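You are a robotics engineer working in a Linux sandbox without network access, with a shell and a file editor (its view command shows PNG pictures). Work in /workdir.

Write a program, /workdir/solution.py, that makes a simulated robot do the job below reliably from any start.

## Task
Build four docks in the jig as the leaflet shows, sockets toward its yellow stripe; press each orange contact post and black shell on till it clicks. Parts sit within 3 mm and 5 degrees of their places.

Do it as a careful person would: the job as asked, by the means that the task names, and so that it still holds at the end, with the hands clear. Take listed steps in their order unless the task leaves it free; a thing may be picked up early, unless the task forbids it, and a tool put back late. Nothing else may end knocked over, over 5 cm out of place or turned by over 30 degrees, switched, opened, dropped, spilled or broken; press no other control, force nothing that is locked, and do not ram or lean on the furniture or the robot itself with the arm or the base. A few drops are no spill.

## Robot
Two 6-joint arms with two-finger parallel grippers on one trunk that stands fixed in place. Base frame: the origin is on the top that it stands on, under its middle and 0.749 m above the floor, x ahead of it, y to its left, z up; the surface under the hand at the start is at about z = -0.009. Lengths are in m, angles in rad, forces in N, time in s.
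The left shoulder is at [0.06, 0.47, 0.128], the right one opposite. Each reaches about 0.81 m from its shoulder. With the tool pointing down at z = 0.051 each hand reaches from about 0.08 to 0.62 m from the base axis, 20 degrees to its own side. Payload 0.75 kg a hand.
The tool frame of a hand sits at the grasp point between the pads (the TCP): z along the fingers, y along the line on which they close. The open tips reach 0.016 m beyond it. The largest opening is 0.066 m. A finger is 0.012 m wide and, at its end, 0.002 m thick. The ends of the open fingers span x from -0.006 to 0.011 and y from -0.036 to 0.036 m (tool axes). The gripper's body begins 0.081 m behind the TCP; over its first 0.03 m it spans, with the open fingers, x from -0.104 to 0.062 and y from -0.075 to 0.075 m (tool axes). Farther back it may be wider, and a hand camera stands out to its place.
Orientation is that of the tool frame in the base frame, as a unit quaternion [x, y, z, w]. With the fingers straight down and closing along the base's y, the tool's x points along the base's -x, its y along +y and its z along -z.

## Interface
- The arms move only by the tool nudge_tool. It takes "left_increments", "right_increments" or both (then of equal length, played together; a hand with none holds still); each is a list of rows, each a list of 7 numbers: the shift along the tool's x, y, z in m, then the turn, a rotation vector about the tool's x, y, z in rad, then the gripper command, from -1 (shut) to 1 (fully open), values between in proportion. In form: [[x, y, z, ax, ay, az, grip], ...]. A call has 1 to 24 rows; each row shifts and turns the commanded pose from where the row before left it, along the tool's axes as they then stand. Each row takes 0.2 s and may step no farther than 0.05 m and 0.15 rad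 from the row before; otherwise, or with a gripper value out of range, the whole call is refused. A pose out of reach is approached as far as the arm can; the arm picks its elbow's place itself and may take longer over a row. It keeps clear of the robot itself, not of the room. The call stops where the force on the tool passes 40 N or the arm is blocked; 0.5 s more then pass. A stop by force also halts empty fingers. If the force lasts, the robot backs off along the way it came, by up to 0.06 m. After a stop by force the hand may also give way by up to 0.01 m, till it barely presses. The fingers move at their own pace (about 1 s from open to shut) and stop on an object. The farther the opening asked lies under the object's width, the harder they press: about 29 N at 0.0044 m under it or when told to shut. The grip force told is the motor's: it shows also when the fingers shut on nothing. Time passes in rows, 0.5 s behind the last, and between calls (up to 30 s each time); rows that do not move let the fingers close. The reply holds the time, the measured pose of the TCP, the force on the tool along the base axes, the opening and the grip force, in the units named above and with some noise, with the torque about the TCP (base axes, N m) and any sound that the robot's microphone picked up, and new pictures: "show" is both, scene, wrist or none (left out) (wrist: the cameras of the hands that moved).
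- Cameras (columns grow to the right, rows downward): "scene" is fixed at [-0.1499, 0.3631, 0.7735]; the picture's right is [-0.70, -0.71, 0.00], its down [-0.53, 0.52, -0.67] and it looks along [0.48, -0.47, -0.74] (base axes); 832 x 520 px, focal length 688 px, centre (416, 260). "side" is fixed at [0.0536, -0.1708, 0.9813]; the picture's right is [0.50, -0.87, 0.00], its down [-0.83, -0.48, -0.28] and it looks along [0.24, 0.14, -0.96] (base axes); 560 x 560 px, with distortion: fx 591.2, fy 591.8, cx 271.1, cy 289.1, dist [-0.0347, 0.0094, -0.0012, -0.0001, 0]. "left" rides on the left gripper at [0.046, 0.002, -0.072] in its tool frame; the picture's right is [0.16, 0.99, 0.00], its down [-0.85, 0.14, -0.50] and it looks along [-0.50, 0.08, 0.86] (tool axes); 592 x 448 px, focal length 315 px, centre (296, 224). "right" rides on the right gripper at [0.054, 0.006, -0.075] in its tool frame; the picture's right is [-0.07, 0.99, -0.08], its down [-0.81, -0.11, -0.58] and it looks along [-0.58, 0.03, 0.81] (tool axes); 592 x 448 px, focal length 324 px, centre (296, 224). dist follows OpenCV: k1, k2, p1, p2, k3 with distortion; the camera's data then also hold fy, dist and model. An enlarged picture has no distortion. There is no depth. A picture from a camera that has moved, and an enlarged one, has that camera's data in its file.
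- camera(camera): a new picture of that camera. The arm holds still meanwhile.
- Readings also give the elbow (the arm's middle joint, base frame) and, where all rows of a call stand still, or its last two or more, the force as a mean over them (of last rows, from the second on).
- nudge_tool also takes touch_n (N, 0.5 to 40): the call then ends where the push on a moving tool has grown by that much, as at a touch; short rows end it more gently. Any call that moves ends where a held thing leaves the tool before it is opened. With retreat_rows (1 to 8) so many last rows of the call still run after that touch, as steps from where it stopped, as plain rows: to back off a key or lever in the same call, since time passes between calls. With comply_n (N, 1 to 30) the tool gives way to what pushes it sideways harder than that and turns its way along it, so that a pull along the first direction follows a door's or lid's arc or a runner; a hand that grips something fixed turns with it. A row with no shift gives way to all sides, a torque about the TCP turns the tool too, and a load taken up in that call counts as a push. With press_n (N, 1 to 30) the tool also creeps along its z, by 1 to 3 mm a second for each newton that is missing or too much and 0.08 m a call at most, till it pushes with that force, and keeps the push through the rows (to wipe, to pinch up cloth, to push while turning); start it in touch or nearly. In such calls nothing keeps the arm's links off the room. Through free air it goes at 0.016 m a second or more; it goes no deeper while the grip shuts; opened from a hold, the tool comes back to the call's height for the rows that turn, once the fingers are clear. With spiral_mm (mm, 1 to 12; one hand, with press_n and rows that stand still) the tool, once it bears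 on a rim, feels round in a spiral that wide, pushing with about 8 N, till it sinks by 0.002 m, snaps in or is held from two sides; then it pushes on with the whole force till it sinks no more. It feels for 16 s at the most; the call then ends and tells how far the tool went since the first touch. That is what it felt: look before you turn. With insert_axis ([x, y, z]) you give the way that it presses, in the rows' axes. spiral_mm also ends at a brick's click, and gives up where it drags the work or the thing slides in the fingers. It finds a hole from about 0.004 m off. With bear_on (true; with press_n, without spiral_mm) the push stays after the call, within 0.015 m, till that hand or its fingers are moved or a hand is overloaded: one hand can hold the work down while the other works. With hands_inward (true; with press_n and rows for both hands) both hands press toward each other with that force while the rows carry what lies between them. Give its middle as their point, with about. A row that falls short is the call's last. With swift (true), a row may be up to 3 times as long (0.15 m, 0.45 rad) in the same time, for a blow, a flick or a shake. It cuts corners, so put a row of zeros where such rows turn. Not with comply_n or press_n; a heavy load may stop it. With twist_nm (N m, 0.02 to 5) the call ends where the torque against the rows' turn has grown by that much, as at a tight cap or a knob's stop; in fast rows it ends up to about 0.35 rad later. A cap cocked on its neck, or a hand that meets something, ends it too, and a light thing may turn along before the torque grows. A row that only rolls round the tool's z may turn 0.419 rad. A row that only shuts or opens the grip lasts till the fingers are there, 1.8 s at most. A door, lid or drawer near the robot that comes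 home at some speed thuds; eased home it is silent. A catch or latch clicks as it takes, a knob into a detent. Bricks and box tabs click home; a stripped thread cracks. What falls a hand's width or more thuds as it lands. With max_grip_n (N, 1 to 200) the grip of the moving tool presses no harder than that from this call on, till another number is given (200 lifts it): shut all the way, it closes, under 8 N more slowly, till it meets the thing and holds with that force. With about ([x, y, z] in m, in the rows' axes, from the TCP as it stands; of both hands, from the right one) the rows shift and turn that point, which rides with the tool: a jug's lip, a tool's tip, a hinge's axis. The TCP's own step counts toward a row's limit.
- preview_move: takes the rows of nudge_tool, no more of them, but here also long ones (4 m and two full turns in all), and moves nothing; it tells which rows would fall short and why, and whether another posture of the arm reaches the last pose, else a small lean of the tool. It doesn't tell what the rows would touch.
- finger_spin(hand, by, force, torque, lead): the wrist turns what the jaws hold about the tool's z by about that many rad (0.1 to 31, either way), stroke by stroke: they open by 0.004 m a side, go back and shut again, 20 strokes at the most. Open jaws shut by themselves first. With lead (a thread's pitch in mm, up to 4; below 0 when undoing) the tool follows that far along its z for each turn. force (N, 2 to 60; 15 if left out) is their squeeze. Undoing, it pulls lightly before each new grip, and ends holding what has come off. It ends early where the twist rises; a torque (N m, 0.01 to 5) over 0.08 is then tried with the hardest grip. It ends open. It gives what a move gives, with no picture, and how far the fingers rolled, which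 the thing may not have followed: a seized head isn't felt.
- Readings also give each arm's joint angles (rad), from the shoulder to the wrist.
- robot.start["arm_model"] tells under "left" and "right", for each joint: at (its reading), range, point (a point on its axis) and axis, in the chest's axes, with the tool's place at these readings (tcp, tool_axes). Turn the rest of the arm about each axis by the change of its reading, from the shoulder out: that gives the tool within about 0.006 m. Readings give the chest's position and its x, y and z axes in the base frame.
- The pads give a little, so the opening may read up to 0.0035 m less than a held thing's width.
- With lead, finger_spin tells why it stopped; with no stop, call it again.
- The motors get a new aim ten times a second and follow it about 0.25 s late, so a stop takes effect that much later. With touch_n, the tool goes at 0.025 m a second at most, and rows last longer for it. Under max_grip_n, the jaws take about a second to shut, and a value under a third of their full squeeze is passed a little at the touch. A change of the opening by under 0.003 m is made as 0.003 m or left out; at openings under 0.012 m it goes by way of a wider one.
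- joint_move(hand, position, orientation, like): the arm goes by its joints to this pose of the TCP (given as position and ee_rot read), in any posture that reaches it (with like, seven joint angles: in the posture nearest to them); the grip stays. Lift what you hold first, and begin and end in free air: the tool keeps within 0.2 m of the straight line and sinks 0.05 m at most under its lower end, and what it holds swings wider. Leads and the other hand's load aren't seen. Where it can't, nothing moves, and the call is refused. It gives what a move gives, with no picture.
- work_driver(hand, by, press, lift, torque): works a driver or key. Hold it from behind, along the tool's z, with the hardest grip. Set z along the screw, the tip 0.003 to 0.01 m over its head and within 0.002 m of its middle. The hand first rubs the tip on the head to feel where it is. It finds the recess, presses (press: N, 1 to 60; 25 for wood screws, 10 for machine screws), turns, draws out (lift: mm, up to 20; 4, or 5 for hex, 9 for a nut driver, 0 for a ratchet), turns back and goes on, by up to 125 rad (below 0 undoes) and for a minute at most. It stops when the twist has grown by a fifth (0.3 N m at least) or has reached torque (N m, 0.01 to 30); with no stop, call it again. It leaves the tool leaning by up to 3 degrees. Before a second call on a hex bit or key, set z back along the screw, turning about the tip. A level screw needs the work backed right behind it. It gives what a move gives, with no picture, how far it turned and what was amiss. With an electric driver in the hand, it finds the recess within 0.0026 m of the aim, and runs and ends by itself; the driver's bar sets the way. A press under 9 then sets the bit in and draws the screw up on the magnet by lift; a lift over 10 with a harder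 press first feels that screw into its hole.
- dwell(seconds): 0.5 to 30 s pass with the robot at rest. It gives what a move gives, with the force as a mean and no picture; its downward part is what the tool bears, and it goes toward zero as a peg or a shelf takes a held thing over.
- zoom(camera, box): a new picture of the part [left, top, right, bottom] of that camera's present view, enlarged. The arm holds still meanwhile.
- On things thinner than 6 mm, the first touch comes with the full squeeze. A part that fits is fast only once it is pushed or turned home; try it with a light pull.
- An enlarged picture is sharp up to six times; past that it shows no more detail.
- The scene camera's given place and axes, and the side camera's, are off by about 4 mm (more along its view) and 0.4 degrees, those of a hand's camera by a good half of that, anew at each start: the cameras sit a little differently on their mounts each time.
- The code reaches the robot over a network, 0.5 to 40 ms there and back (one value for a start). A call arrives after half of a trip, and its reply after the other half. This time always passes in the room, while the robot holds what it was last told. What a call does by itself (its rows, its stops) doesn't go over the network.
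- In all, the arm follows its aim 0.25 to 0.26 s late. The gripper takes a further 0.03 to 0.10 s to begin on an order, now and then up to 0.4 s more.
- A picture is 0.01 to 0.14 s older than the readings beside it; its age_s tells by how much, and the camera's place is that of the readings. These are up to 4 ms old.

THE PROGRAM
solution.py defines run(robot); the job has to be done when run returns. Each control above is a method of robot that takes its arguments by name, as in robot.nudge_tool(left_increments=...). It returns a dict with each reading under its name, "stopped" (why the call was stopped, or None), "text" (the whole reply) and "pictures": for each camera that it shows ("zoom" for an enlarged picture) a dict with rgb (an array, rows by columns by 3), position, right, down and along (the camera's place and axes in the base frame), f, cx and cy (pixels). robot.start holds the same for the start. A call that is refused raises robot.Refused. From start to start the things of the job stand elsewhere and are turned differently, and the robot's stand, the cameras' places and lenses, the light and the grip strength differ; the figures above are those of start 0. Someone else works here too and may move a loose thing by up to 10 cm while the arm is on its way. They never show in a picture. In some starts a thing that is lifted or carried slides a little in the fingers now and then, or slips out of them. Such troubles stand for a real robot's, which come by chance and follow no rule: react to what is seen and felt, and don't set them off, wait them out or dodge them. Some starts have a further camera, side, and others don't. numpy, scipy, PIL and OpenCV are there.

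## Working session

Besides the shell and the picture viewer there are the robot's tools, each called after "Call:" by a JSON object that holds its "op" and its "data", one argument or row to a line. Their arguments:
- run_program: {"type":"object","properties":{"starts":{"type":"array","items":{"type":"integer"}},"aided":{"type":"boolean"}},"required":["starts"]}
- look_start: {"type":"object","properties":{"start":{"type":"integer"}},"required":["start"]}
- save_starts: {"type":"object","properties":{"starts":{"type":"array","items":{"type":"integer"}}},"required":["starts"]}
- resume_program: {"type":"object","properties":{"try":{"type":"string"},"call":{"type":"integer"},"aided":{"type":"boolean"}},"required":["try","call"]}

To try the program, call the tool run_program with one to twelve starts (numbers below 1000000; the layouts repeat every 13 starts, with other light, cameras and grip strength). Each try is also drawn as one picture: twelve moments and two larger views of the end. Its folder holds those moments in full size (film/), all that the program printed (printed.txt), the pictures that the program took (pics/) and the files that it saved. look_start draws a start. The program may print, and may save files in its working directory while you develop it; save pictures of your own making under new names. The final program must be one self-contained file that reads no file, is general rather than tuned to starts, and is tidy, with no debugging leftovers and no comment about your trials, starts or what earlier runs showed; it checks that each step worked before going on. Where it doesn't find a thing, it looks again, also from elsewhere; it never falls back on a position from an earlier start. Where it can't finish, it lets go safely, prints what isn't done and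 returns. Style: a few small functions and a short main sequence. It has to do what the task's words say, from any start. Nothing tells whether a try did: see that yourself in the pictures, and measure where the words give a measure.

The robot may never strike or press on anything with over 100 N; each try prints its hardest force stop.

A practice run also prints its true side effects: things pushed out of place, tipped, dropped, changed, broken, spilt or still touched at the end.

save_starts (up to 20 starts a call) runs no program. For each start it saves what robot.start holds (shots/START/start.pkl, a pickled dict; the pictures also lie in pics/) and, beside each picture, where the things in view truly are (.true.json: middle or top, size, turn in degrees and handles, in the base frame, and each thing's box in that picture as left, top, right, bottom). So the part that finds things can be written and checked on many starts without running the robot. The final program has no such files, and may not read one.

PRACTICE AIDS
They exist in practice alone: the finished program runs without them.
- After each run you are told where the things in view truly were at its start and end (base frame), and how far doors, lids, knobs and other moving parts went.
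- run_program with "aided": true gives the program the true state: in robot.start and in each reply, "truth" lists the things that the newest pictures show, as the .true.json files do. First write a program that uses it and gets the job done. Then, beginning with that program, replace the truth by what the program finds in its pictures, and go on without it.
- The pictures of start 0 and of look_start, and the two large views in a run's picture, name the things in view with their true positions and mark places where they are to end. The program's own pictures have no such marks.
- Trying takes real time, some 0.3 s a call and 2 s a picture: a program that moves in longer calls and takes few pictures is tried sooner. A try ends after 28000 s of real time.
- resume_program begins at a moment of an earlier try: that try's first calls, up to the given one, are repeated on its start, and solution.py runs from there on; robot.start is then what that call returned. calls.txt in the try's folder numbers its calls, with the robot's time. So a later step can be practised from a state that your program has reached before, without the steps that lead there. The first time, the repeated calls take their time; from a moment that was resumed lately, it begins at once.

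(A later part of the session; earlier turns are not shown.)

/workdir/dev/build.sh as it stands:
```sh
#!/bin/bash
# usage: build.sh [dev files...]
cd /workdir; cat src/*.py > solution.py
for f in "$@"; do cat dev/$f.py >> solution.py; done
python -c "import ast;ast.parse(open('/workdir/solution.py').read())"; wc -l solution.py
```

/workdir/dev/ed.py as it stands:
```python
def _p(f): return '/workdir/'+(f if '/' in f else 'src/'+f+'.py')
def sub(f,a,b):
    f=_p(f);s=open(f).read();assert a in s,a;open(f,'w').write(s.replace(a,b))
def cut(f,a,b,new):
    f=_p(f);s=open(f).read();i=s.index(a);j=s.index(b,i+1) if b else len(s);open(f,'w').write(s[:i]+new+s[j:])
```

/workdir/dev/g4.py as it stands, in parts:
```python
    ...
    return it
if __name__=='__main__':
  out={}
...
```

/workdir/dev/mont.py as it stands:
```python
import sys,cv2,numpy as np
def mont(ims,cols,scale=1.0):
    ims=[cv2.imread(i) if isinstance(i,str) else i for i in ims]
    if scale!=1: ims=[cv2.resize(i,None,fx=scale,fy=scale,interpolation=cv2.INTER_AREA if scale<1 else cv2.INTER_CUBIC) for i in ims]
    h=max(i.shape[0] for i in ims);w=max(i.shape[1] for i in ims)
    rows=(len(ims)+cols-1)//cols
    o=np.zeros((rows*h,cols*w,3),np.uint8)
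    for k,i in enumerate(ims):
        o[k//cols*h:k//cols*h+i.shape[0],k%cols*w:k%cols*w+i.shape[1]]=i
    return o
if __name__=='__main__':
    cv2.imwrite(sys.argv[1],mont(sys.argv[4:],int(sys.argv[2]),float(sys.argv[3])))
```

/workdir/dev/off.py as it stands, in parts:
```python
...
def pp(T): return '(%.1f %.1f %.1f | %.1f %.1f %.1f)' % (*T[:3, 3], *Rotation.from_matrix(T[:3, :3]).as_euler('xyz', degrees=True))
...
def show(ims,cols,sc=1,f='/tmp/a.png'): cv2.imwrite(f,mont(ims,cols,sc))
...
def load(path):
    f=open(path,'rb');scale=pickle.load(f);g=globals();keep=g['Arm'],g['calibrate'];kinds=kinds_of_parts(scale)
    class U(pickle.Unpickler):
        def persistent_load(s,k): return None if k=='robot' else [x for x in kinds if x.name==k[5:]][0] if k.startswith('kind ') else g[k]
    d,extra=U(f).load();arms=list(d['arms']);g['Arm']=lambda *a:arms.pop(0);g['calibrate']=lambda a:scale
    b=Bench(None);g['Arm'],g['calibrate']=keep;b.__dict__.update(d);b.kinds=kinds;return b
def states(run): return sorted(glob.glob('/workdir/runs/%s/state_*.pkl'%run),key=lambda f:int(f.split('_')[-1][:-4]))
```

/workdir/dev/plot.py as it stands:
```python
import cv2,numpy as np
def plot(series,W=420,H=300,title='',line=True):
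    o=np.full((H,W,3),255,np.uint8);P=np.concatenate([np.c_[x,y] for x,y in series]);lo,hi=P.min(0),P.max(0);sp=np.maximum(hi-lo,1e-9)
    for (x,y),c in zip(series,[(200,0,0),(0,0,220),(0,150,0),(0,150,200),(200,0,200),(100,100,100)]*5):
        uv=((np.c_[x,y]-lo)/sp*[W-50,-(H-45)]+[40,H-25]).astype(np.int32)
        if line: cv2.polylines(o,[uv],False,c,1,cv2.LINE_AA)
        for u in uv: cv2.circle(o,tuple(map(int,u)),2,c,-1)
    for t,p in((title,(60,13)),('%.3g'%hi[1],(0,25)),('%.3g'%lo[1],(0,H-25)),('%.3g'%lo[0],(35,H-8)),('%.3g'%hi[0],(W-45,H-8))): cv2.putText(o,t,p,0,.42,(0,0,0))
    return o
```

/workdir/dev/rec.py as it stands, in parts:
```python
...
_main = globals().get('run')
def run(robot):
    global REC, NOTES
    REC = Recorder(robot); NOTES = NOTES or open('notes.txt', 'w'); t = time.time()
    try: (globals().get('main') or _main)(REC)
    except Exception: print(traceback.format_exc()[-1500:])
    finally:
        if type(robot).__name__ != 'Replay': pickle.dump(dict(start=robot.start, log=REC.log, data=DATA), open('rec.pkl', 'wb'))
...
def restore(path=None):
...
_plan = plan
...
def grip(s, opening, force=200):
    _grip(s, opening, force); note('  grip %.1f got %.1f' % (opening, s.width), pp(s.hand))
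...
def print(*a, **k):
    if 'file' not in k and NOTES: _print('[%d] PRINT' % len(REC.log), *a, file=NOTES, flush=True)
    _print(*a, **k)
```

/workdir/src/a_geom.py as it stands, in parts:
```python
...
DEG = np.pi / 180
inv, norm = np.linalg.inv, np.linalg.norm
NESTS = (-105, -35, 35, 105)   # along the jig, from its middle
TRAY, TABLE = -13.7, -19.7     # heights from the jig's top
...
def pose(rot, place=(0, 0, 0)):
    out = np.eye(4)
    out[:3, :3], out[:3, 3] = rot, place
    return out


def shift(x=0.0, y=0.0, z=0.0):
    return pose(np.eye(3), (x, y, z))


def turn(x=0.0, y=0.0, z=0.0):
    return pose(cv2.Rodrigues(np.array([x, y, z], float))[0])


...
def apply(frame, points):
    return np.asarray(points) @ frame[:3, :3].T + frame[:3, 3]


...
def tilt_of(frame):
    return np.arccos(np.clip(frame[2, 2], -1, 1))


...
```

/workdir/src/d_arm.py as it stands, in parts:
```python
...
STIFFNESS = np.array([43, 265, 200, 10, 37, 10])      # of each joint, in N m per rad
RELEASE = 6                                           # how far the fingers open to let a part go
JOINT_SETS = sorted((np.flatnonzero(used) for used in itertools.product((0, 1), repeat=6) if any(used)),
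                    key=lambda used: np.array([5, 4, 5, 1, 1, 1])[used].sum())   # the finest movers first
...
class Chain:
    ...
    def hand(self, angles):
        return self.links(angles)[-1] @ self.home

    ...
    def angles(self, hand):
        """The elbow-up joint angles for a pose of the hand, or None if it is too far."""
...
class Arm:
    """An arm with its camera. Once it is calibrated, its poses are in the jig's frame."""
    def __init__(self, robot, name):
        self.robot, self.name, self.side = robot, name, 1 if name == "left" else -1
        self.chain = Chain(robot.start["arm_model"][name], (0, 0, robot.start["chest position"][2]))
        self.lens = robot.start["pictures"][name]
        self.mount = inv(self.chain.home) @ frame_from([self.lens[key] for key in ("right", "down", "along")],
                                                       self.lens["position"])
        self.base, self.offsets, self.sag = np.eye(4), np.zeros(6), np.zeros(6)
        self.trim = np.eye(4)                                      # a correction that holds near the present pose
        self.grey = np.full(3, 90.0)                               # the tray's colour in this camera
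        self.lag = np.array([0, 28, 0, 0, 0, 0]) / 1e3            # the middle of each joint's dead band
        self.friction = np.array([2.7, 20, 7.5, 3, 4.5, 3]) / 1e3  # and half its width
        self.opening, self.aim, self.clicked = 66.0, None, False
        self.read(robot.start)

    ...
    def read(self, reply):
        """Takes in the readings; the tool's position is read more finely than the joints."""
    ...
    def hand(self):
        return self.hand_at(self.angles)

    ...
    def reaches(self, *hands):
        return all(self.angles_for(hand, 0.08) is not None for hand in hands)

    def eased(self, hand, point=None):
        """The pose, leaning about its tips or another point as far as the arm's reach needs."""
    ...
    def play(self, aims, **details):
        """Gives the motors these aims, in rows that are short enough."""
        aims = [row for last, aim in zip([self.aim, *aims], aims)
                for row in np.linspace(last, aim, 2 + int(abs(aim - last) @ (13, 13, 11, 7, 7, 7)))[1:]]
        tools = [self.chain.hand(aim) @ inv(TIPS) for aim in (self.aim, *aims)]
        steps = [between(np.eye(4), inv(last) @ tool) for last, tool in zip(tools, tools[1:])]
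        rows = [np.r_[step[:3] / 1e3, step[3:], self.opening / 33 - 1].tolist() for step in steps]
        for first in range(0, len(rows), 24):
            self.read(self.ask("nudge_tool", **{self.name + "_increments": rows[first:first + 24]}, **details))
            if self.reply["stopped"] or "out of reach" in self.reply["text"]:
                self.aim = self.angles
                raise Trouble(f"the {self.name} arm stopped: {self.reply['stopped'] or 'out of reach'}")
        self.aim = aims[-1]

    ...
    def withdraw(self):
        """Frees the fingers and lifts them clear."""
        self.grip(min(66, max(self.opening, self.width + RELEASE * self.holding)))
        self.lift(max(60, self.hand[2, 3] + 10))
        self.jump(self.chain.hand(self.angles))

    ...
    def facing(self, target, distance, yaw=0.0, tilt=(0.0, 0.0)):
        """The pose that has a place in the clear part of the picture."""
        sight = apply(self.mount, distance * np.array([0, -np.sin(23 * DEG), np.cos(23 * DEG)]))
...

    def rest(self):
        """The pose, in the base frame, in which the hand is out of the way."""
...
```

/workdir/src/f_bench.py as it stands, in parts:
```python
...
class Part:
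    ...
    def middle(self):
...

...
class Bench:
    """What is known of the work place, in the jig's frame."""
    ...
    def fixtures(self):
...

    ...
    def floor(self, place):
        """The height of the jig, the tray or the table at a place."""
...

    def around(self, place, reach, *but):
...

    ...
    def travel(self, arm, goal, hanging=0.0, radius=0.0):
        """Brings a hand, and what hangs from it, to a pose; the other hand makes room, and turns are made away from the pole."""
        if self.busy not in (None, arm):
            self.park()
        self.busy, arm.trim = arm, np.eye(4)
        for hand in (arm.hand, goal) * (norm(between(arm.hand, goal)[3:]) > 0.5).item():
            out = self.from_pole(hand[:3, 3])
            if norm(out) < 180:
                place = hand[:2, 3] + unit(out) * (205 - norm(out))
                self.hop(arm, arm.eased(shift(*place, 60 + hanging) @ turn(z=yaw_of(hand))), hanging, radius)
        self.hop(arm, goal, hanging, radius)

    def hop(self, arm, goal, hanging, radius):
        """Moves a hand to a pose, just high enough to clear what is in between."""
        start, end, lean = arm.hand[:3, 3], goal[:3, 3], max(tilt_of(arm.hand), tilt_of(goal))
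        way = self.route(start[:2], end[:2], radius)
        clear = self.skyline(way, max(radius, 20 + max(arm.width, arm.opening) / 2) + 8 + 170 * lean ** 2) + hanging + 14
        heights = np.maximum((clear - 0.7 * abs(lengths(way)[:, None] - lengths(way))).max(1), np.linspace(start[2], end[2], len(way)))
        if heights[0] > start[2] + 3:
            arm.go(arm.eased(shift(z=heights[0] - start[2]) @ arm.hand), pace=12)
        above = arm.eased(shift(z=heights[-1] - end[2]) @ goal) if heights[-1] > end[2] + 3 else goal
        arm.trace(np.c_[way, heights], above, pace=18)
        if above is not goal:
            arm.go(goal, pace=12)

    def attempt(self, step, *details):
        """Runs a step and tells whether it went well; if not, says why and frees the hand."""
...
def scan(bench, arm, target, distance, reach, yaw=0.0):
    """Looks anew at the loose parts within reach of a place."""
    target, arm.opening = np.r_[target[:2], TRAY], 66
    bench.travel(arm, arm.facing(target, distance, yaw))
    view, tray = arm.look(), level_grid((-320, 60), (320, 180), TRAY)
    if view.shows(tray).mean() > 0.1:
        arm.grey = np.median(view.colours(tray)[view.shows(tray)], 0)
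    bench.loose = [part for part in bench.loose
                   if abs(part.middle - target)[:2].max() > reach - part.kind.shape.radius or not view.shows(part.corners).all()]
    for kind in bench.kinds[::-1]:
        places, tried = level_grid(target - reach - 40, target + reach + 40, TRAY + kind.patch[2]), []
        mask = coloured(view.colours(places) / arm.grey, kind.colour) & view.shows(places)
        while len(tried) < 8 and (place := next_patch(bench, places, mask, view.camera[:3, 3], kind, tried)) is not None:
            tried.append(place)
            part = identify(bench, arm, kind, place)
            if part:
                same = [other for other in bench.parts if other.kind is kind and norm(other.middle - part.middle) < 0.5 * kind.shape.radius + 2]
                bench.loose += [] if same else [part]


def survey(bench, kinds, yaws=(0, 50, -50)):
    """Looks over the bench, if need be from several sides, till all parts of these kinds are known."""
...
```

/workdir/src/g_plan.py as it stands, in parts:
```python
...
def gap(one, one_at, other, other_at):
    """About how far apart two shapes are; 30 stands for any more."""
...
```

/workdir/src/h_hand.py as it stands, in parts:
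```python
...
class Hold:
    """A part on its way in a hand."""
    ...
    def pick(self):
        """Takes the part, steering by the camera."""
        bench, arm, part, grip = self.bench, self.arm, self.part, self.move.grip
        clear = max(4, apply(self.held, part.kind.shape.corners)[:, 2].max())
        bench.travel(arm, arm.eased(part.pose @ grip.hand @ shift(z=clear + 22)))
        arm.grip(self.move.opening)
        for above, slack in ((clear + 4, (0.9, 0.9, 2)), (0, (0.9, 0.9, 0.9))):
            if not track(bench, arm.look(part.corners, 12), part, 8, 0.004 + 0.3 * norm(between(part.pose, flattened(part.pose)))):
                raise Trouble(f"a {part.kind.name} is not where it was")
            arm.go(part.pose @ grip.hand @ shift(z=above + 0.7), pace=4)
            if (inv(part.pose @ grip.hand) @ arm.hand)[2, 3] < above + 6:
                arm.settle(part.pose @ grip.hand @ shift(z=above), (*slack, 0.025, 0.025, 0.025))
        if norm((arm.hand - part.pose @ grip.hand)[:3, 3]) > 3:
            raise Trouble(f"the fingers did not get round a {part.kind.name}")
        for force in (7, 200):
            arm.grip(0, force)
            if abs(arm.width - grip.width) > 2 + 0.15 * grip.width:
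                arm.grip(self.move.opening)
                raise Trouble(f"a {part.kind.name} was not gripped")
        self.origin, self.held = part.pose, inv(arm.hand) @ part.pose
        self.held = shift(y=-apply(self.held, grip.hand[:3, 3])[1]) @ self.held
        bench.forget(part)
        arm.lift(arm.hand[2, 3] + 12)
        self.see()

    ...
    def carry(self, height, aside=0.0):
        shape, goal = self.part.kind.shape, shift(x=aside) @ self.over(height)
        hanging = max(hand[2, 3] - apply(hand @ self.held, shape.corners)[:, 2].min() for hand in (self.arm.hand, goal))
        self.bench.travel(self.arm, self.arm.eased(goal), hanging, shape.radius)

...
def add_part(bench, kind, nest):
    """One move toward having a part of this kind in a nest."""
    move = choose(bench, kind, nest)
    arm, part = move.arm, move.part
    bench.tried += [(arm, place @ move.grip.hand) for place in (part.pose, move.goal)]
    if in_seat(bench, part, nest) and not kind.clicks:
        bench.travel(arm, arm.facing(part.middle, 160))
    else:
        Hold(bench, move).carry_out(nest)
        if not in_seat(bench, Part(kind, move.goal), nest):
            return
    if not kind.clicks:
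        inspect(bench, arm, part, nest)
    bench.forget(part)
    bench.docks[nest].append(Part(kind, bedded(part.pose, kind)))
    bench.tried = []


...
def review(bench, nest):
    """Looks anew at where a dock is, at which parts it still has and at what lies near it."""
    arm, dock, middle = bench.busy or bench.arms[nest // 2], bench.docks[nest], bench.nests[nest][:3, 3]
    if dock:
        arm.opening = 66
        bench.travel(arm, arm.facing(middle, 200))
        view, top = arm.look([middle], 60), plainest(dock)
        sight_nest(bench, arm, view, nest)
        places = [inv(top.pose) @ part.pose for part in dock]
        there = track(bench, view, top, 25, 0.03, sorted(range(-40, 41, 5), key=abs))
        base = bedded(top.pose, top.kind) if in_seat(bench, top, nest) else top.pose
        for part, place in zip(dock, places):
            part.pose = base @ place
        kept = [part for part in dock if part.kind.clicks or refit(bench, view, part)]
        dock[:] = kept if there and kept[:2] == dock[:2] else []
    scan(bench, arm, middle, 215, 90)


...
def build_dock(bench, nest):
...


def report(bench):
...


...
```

```bash
cd /workdir/dev && cat > lay.py <<'E'
from off import *
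COL=dict(plate=(200,200,200),board=(0,200,0),ring=(0,220,220),post=(0,100,255),shell=(255,120,60))
def top(b,text='',k=.55):
    im=np.zeros((int(480*k),int(900*k),3),np.uint8)
    P=lambda c:np.int32((np.asarray(c)[...,:2]*(1,-1)+(450,230))*k)
    for S,T in b.fixtures:
        if S is b.leaflet: continue
        for p in S.pieces: cv2.polylines(im,[cv2.convexHull(P(apply(T,p.reshape(-1,3))))],True,(80,80,80),1)
    for p in b.parts: cv2.polylines(im,[cv2.convexHull(P(p.corners))],True,COL[p.kind.name],1+int(tilt_of(p.pose)>.3))
    cv2.putText(im,text,(3,14),0,.5,(255,255,255));return im
if __name__=='__main__':
    ims=[]
    for r in '021_start0 021_start1 025_start27 021_start2 021_start3 025_start29 022_start4 025_start31 025_start32 022_start7 025_start34 025_start35 025_start36 022_start11 025_start38'.split():
        ims.append(top(load(states(r)[0]),r))
    show(ims,3)
E
python lay.py
```

```text
(no output)
```

View /tmp/a.png

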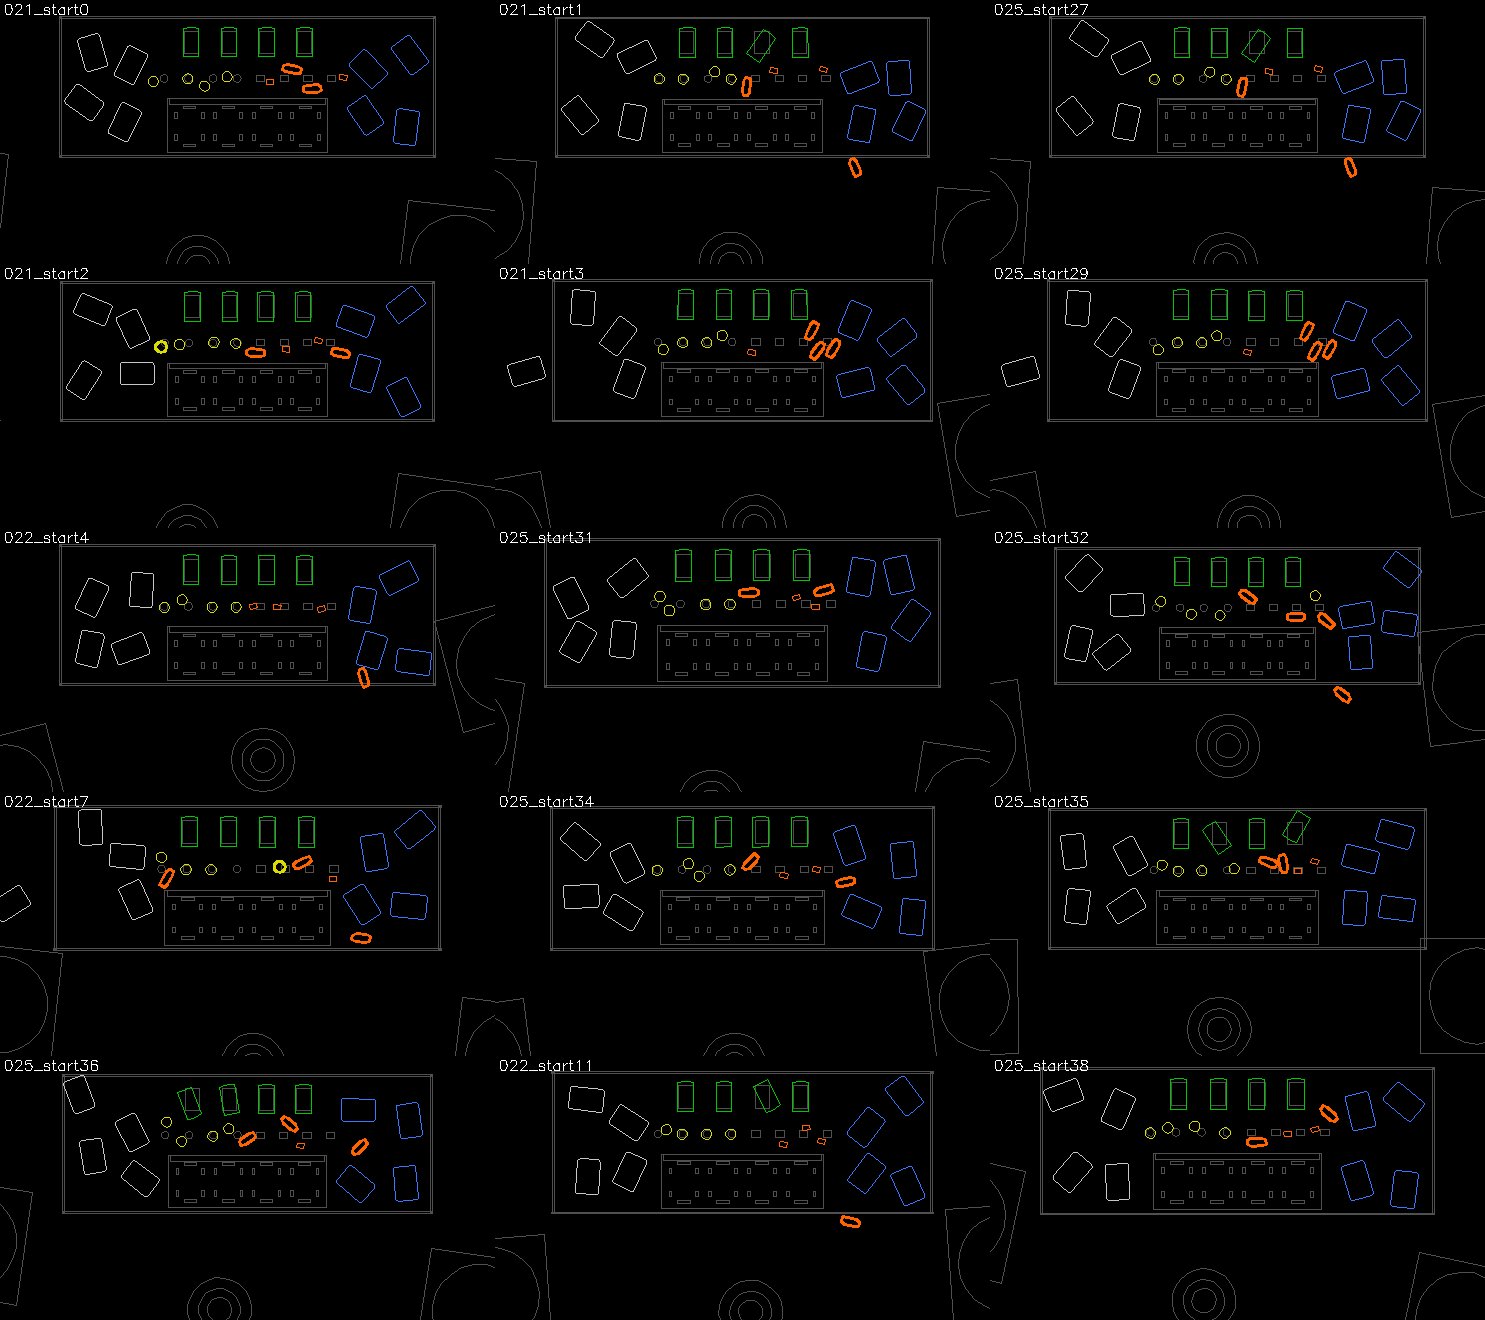

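```bash
cd /workdir && cp -r src src_025 && cd dev && cat > e.py <<'E'
from ed import *
sub('f_bench','''        self.busy, arm.trim = arm, np.eye(4)
''','''        self.busy, arm.trim = arm, np.eye(4)
        goal = arm.eased(goal)
''')
sub('f_bench','''    def hop(self, arm''','''    def face(self, arm, target, distance, yaw=0.0):
        """Brings a hand's camera to bear on a place, with the fingers wide open."""
        arm.opening, arm.trim = WIDE, np.eye(4)
        self.travel(arm, arm.facing(target, distance, yaw))

    def hop(self, arm''')
sub('f_bench','''    target, arm.opening = np.r_[target[:2], TRAY], 66
    bench.travel(arm, arm.facing(target, distance, yaw))
''','''    target = np.r_[target[:2], TRAY]
    bench.face(arm, target, distance, yaw)
''')
sub('h_hand','''        arm.opening = 66
        bench.travel(arm, arm.facing(middle, 200))
''','''        bench.face(arm, middle, 200)
''')
sub('h_hand','bench.travel(arm, arm.facing(part.middle, 160))','bench.face(arm, part.middle, 160)')
sub('h_hand','bench.travel(arm, arm.eased(part.pose @ grip.hand @ shift(z=clear + 22)))','bench.travel(arm, part.pose @ grip.hand @ shift(z=clear + 22))')
sub('h_hand','self.bench.travel(self.arm, self.arm.eased(goal), hanging','self.bench.travel(self.arm, goal, hanging')
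sub('d_arm','''RELEASE = 6                                           # how far the fingers open to let a part go
''','''WIDE, RELEASE = 66, 6                                 # the fingers' full opening, and how far they open to let go
''')
sub('d_arm','66.0, None','WIDE, None')
sub('d_arm','self.opening / 33 - 1','2 * self.opening / WIDE - 1')
sub('d_arm','min(66, max','min(WIDE, max')
cut('h_hand','def run(robot):',None,'''def set_up(robot):
    """The bench, with the arms calibrated and the parts looked for; None if that fails."""
    for _ in range(3):
        try:
            bench = Bench(robot)
            survey(bench, bench.kinds, (0,))
            return bench
        except Trouble as trouble:
            print(f"Setback: {trouble}.")
    return None


def building_order(bench):
    """The leaflet's first nest, then the others from the outside in: the middle ones serve to pass parts between the arms."""
    return [0, *sorted(range(1, len(NESTS)), key=lambda nest: -abs((inv(bench.arms[0].base) @ bench.nests[nest])[1, 3]))]


def run(robot):
    bench = set_up(robot)
    if bench is None:
        print("No dock is built.")
        return
    for nest in building_order(bench):
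        build_dock(bench, nest)
    for nest in range(len(NESTS)):
        bench.attempt(review, nest)
        build_dock(bench, nest)
    bench.attempt(Bench.park)
    report(bench)
''')
E
python e.py; cat > mr.py <<'E'
def set_up(robot):
    return restore()[0]
E
python - <<'E'
from off import *
for r in '021_start0 025_start27 021_start2 025_start29 022_start4 025_start31 025_start32 022_start7 025_start34 025_start35 025_start36 022_start11 025_start38'.split():
    b=load(states(r)[0]); print(r,'%.3f'%b.scale,pp(b.arms[0].base),pp(inv(b.arms[0].base)),[a.reaches(a.base@a.rest()) for a in b.arms])
E
```

```text
021_start0 1.003 (-90.2 -255.5 -11.0 | 0.0 0.0 83.4) (264.1 -60.4 11.0 | 0.0 0.0 -83.4) [True, True]
025_start27 1.001 (-21.9 -250.9 -17.0 | 0.0 0.0 86.3) (251.8 -5.9 17.0 | 0.0 0.0 -86.3) [True, True]
021_start2 0.997 (-109.4 -265.5 -14.2 | 0.0 0.0 82.4) (277.7 -73.1 14.2 | 0.0 0.0 -82.4) [True, True]
025_start29 1.013 (21.0 -248.3 -13.0 | 0.0 0.0 99.6) (248.3 -20.8 13.0 | 0.0 0.0 -99.6) [True, True]
022_start4 1.004 (28.2 -191.7 -13.4 | 0.0 0.0 104.6) (192.6 -21.2 13.4 | 0.0 0.0 -104.6) [True, True]
025_start31 1.056 (-57.3 -268.3 -18.2 | 0.0 0.0 81.7) (273.8 -17.8 18.2 | 0.0 0.0 -81.7) [True, True]
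025_start32 0.978 (-17.2 -166.0 -21.2 | 0.0 0.0 96.7) (162.9 -36.4 21.2 | 0.0 0.0 -96.7) [True, True]
022_start7 1.032 (10.2 -266.5 -11.0 | 0.0 0.0 83.8) (263.9 38.7 11.0 | 0.0 0.0 -83.8) [True, True]
025_start34 1.026 (-14.8 -266.1 -17.5 | 0.0 0.0 96.6) (262.6 -45.5 17.5 | 0.0 0.0 -96.6) [True, True]
025_start35 1.006 (-33.1 -201.7 -12.7 | 0.0 0.0 90.1) (201.6 -33.4 12.7 | 0.0 0.0 -90.1) [True, True]
025_start36 0.989 (-50.8 -231.2 -14.4 | 0.0 0.0 82.0) (236.0 -18.2 14.4 | 0.0 0.0 -82.0) [True, True]
022_start11 1.016 (15.1 -235.6 -15.1 | 0.0 0.0 93.6) (236.1 0.1 15.1 | 0.0 0.0 -93.6) [True, True]
025_start38 1.049 (-60.9 -214.8 -21.5 | 0.0 0.0 78.4) (222.7 -16.3 21.5 | 0.0 0.0 -78.4) [True, True]
```

```bash
cd /workdir/dev && cat > syn.py <<'E'
import os; os.environ['OMP_NUM_THREADS']=os.environ['OPENBLAS_NUM_THREADS']='1'
exec(open('off.py').read())
import warnings; warnings.filterwarnings('ignore')
from lay import top
R='021_start0 025_start27 021_start2 025_start29 022_start4 025_start31 025_start32 022_start7 025_start34 025_start35 025_start36 022_start11 025_start38'.split()
def layout(seed):
    g=np.random.default_rng(seed); pick=lambda:load(states(R[g.integers(13)])[0])
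    b=pick(); J=shift(g.uniform(160,285),g.uniform(-75,45),inv(b.arms[0].base)[2,3])@turn(z=g.uniform(-105,-77)*DEG)
    D=inv(J)@inv(b.arms[0].base)
    for a in b.arms:
        a.base=D@a.base; a.trim=np.eye(4); a.angles=a.aim=a.chain.angles(a.rest()); a.opening=a.width=66
    b.busy=None; b.loose=[]; b.tried=[]
    def free(p,fix=True): return all(gap(p.kind.shape,p.pose,*t)>.3 for t in b.around(p.middle,90)+(b.fixtures if fix else b.fixtures[:1]))
    def drop(kind,x,y,lie):
        T=turn(z=g.uniform(0,6.3))@lie; c=apply(T,kind.shape.corners)
        return Part(kind,shift(x-c[:,0].mean(),y-c[:,1].mean(),b.floor((x,y))-c[:,2].min())@T)
    for k in (0,1,4,2):
        while True:
            o=pick(); ps=[Part(b.kinds[k],pose(p.pose[:3,:3],p.pose[:3,3]*b.scale/o.scale)) for p in o.loose if p.kind.name==b.kinds[k].name]
            if k in (0,4): ps=[drop(p.kind,*(p.middle[:2]+g.normal(0,6,2)),np.eye(4)) for p in ps]
            if len(ps)==4 and all(free(p,k in (0,4)) for p in ps) and all(gap(p.kind.shape,p.pose,q.kind.shape,q.pose)>.3 for p,q in itertools.combinations(ps,2)): break
        b.loose+=ps
    for k in range(4):
        while True:
            x,y=42.6*k+24+g.normal(0,25),87+g.normal(0,18)
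            far=k==3 and g.random()<.45
            if far: x,y=g.uniform(180,230),g.uniform(-95,-25)
            p=drop(b.kinds[3],x,y,turn(x=90*DEG) if far or g.random()<.55 else np.eye(4))
            if free(p): break
        b.loose.append(p)
    return b
def _follow(s,path,learn=True): s.angles=s.aim=path[-1]; s.width=s.opening or s.width
Arm.follow=_follow
Arm.jump=lambda s,h:_follow(s,[s.chain.angles(h)])
def _grip(s,o,force=200): s.opening=o; s.width=o or CUR[0].grip.width
Arm.grip=_grip
def _push(s,f): s.clicked|=f>0
Arm.push=_push
Arm.look=lambda *a:None
def scan(bench,arm,target,distance,reach,yaw=0.):
    bench.face(arm,np.r_[target[:2],TRAY],distance,yaw)
    bench.loose+=[p for p in ALL if p not in bench.loose and not any(q.kind is p.kind and norm(q.middle-p.middle)<3 for d in bench.docks for q in d)]
track=lambda *a,**k:True
refit=lambda *a,**k:True
sight_nest=lambda *a,**k:None
def _see(s): s.part.pose=s.arm.hand@s.held
Hold.see=_see
_lg=Hold.let_go
def lg(s):
    try: _lg(s)
    finally: s.part.pose=s.goal
Hold.let_go=lg
CUR=[None,None];_plan=plan
def plan(bench,parts,nest):
    key=(nest,len(bench.tried),[p.pose.tobytes() for p in bench.parts])
    if CUR[1]!=key:
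        t=time.process_time(); CUR[0]=m=_plan(bench,parts,nest); CUR[1]=key; COST.append((m.cost,m.part.kind.name,time.process_time()-t))
        if V: print('PLAN',m.part.kind.name,nest,'%.1f'%m.cost,m.arm.name,pp(m.part.pose),'grip',pp(m.grip.hand),'to',pp(m.goal),m.opening-m.grip.width,flush=True)
    return CUR[0]
V=os.environ.get('V')
class Stuck(Exception): pass
_la=look_again
def look_again(bench,nest):
    N[0]+=1
    if N[0]>3: raise Stuck
    _la(bench,nest)
if __name__=='__main__':
  for seed in eval(sys.argv[1]):
    b=layout(seed); ALL=list(b.loose); COST=[]; N=[0]; t=time.process_time(); ok=True
    if V: cv2.imwrite('/tmp/a.png',top(b,str(seed),1.2))
    try:
        for nest in building_order(b): build_dock(b,nest)
        for nest in range(4): b.attempt(review,nest)
        b.attempt(Bench.park)
    except Stuck: ok=False
    ok=ok and all(len(d)==5 for d in b.docks)
    print('seed',seed,'OK' if ok else 'FAIL',pp(inv(b.arms[0].base)),'moves',len(COST),'worst',['%.0f %s'%c[:2] for c in sorted(COST)[-3:]],'cpu %.0f'%(time.process_time()-t),flush=True)
E
timeout 500 python syn.py "range(2)"
```

```text
seed 0 OK (193.7 -70.1 15.1 | 0.0 0.0 -104.5) moves 24 worst ['16 post', '16 shell', '31 post'] cpu 48
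seed 1 OK (278.8 -57.7 21.2 | 0.0 0.0 -78.4) moves 24 worst ['6 plate', '11 post', '15 post'] cpu 32
```

```bash
cd /workdir/dev && (nohup nice python syn.py "range(2,90)" > /tmp/syn1.txt 2>&1 &) ; ./build.sh rec; df -h /workdir | tail -1; du -sh ../runs
```

```text
1682 solution.py
/dev/vda        252G  6.5G   75G   8% /
4.8G	../runs
```

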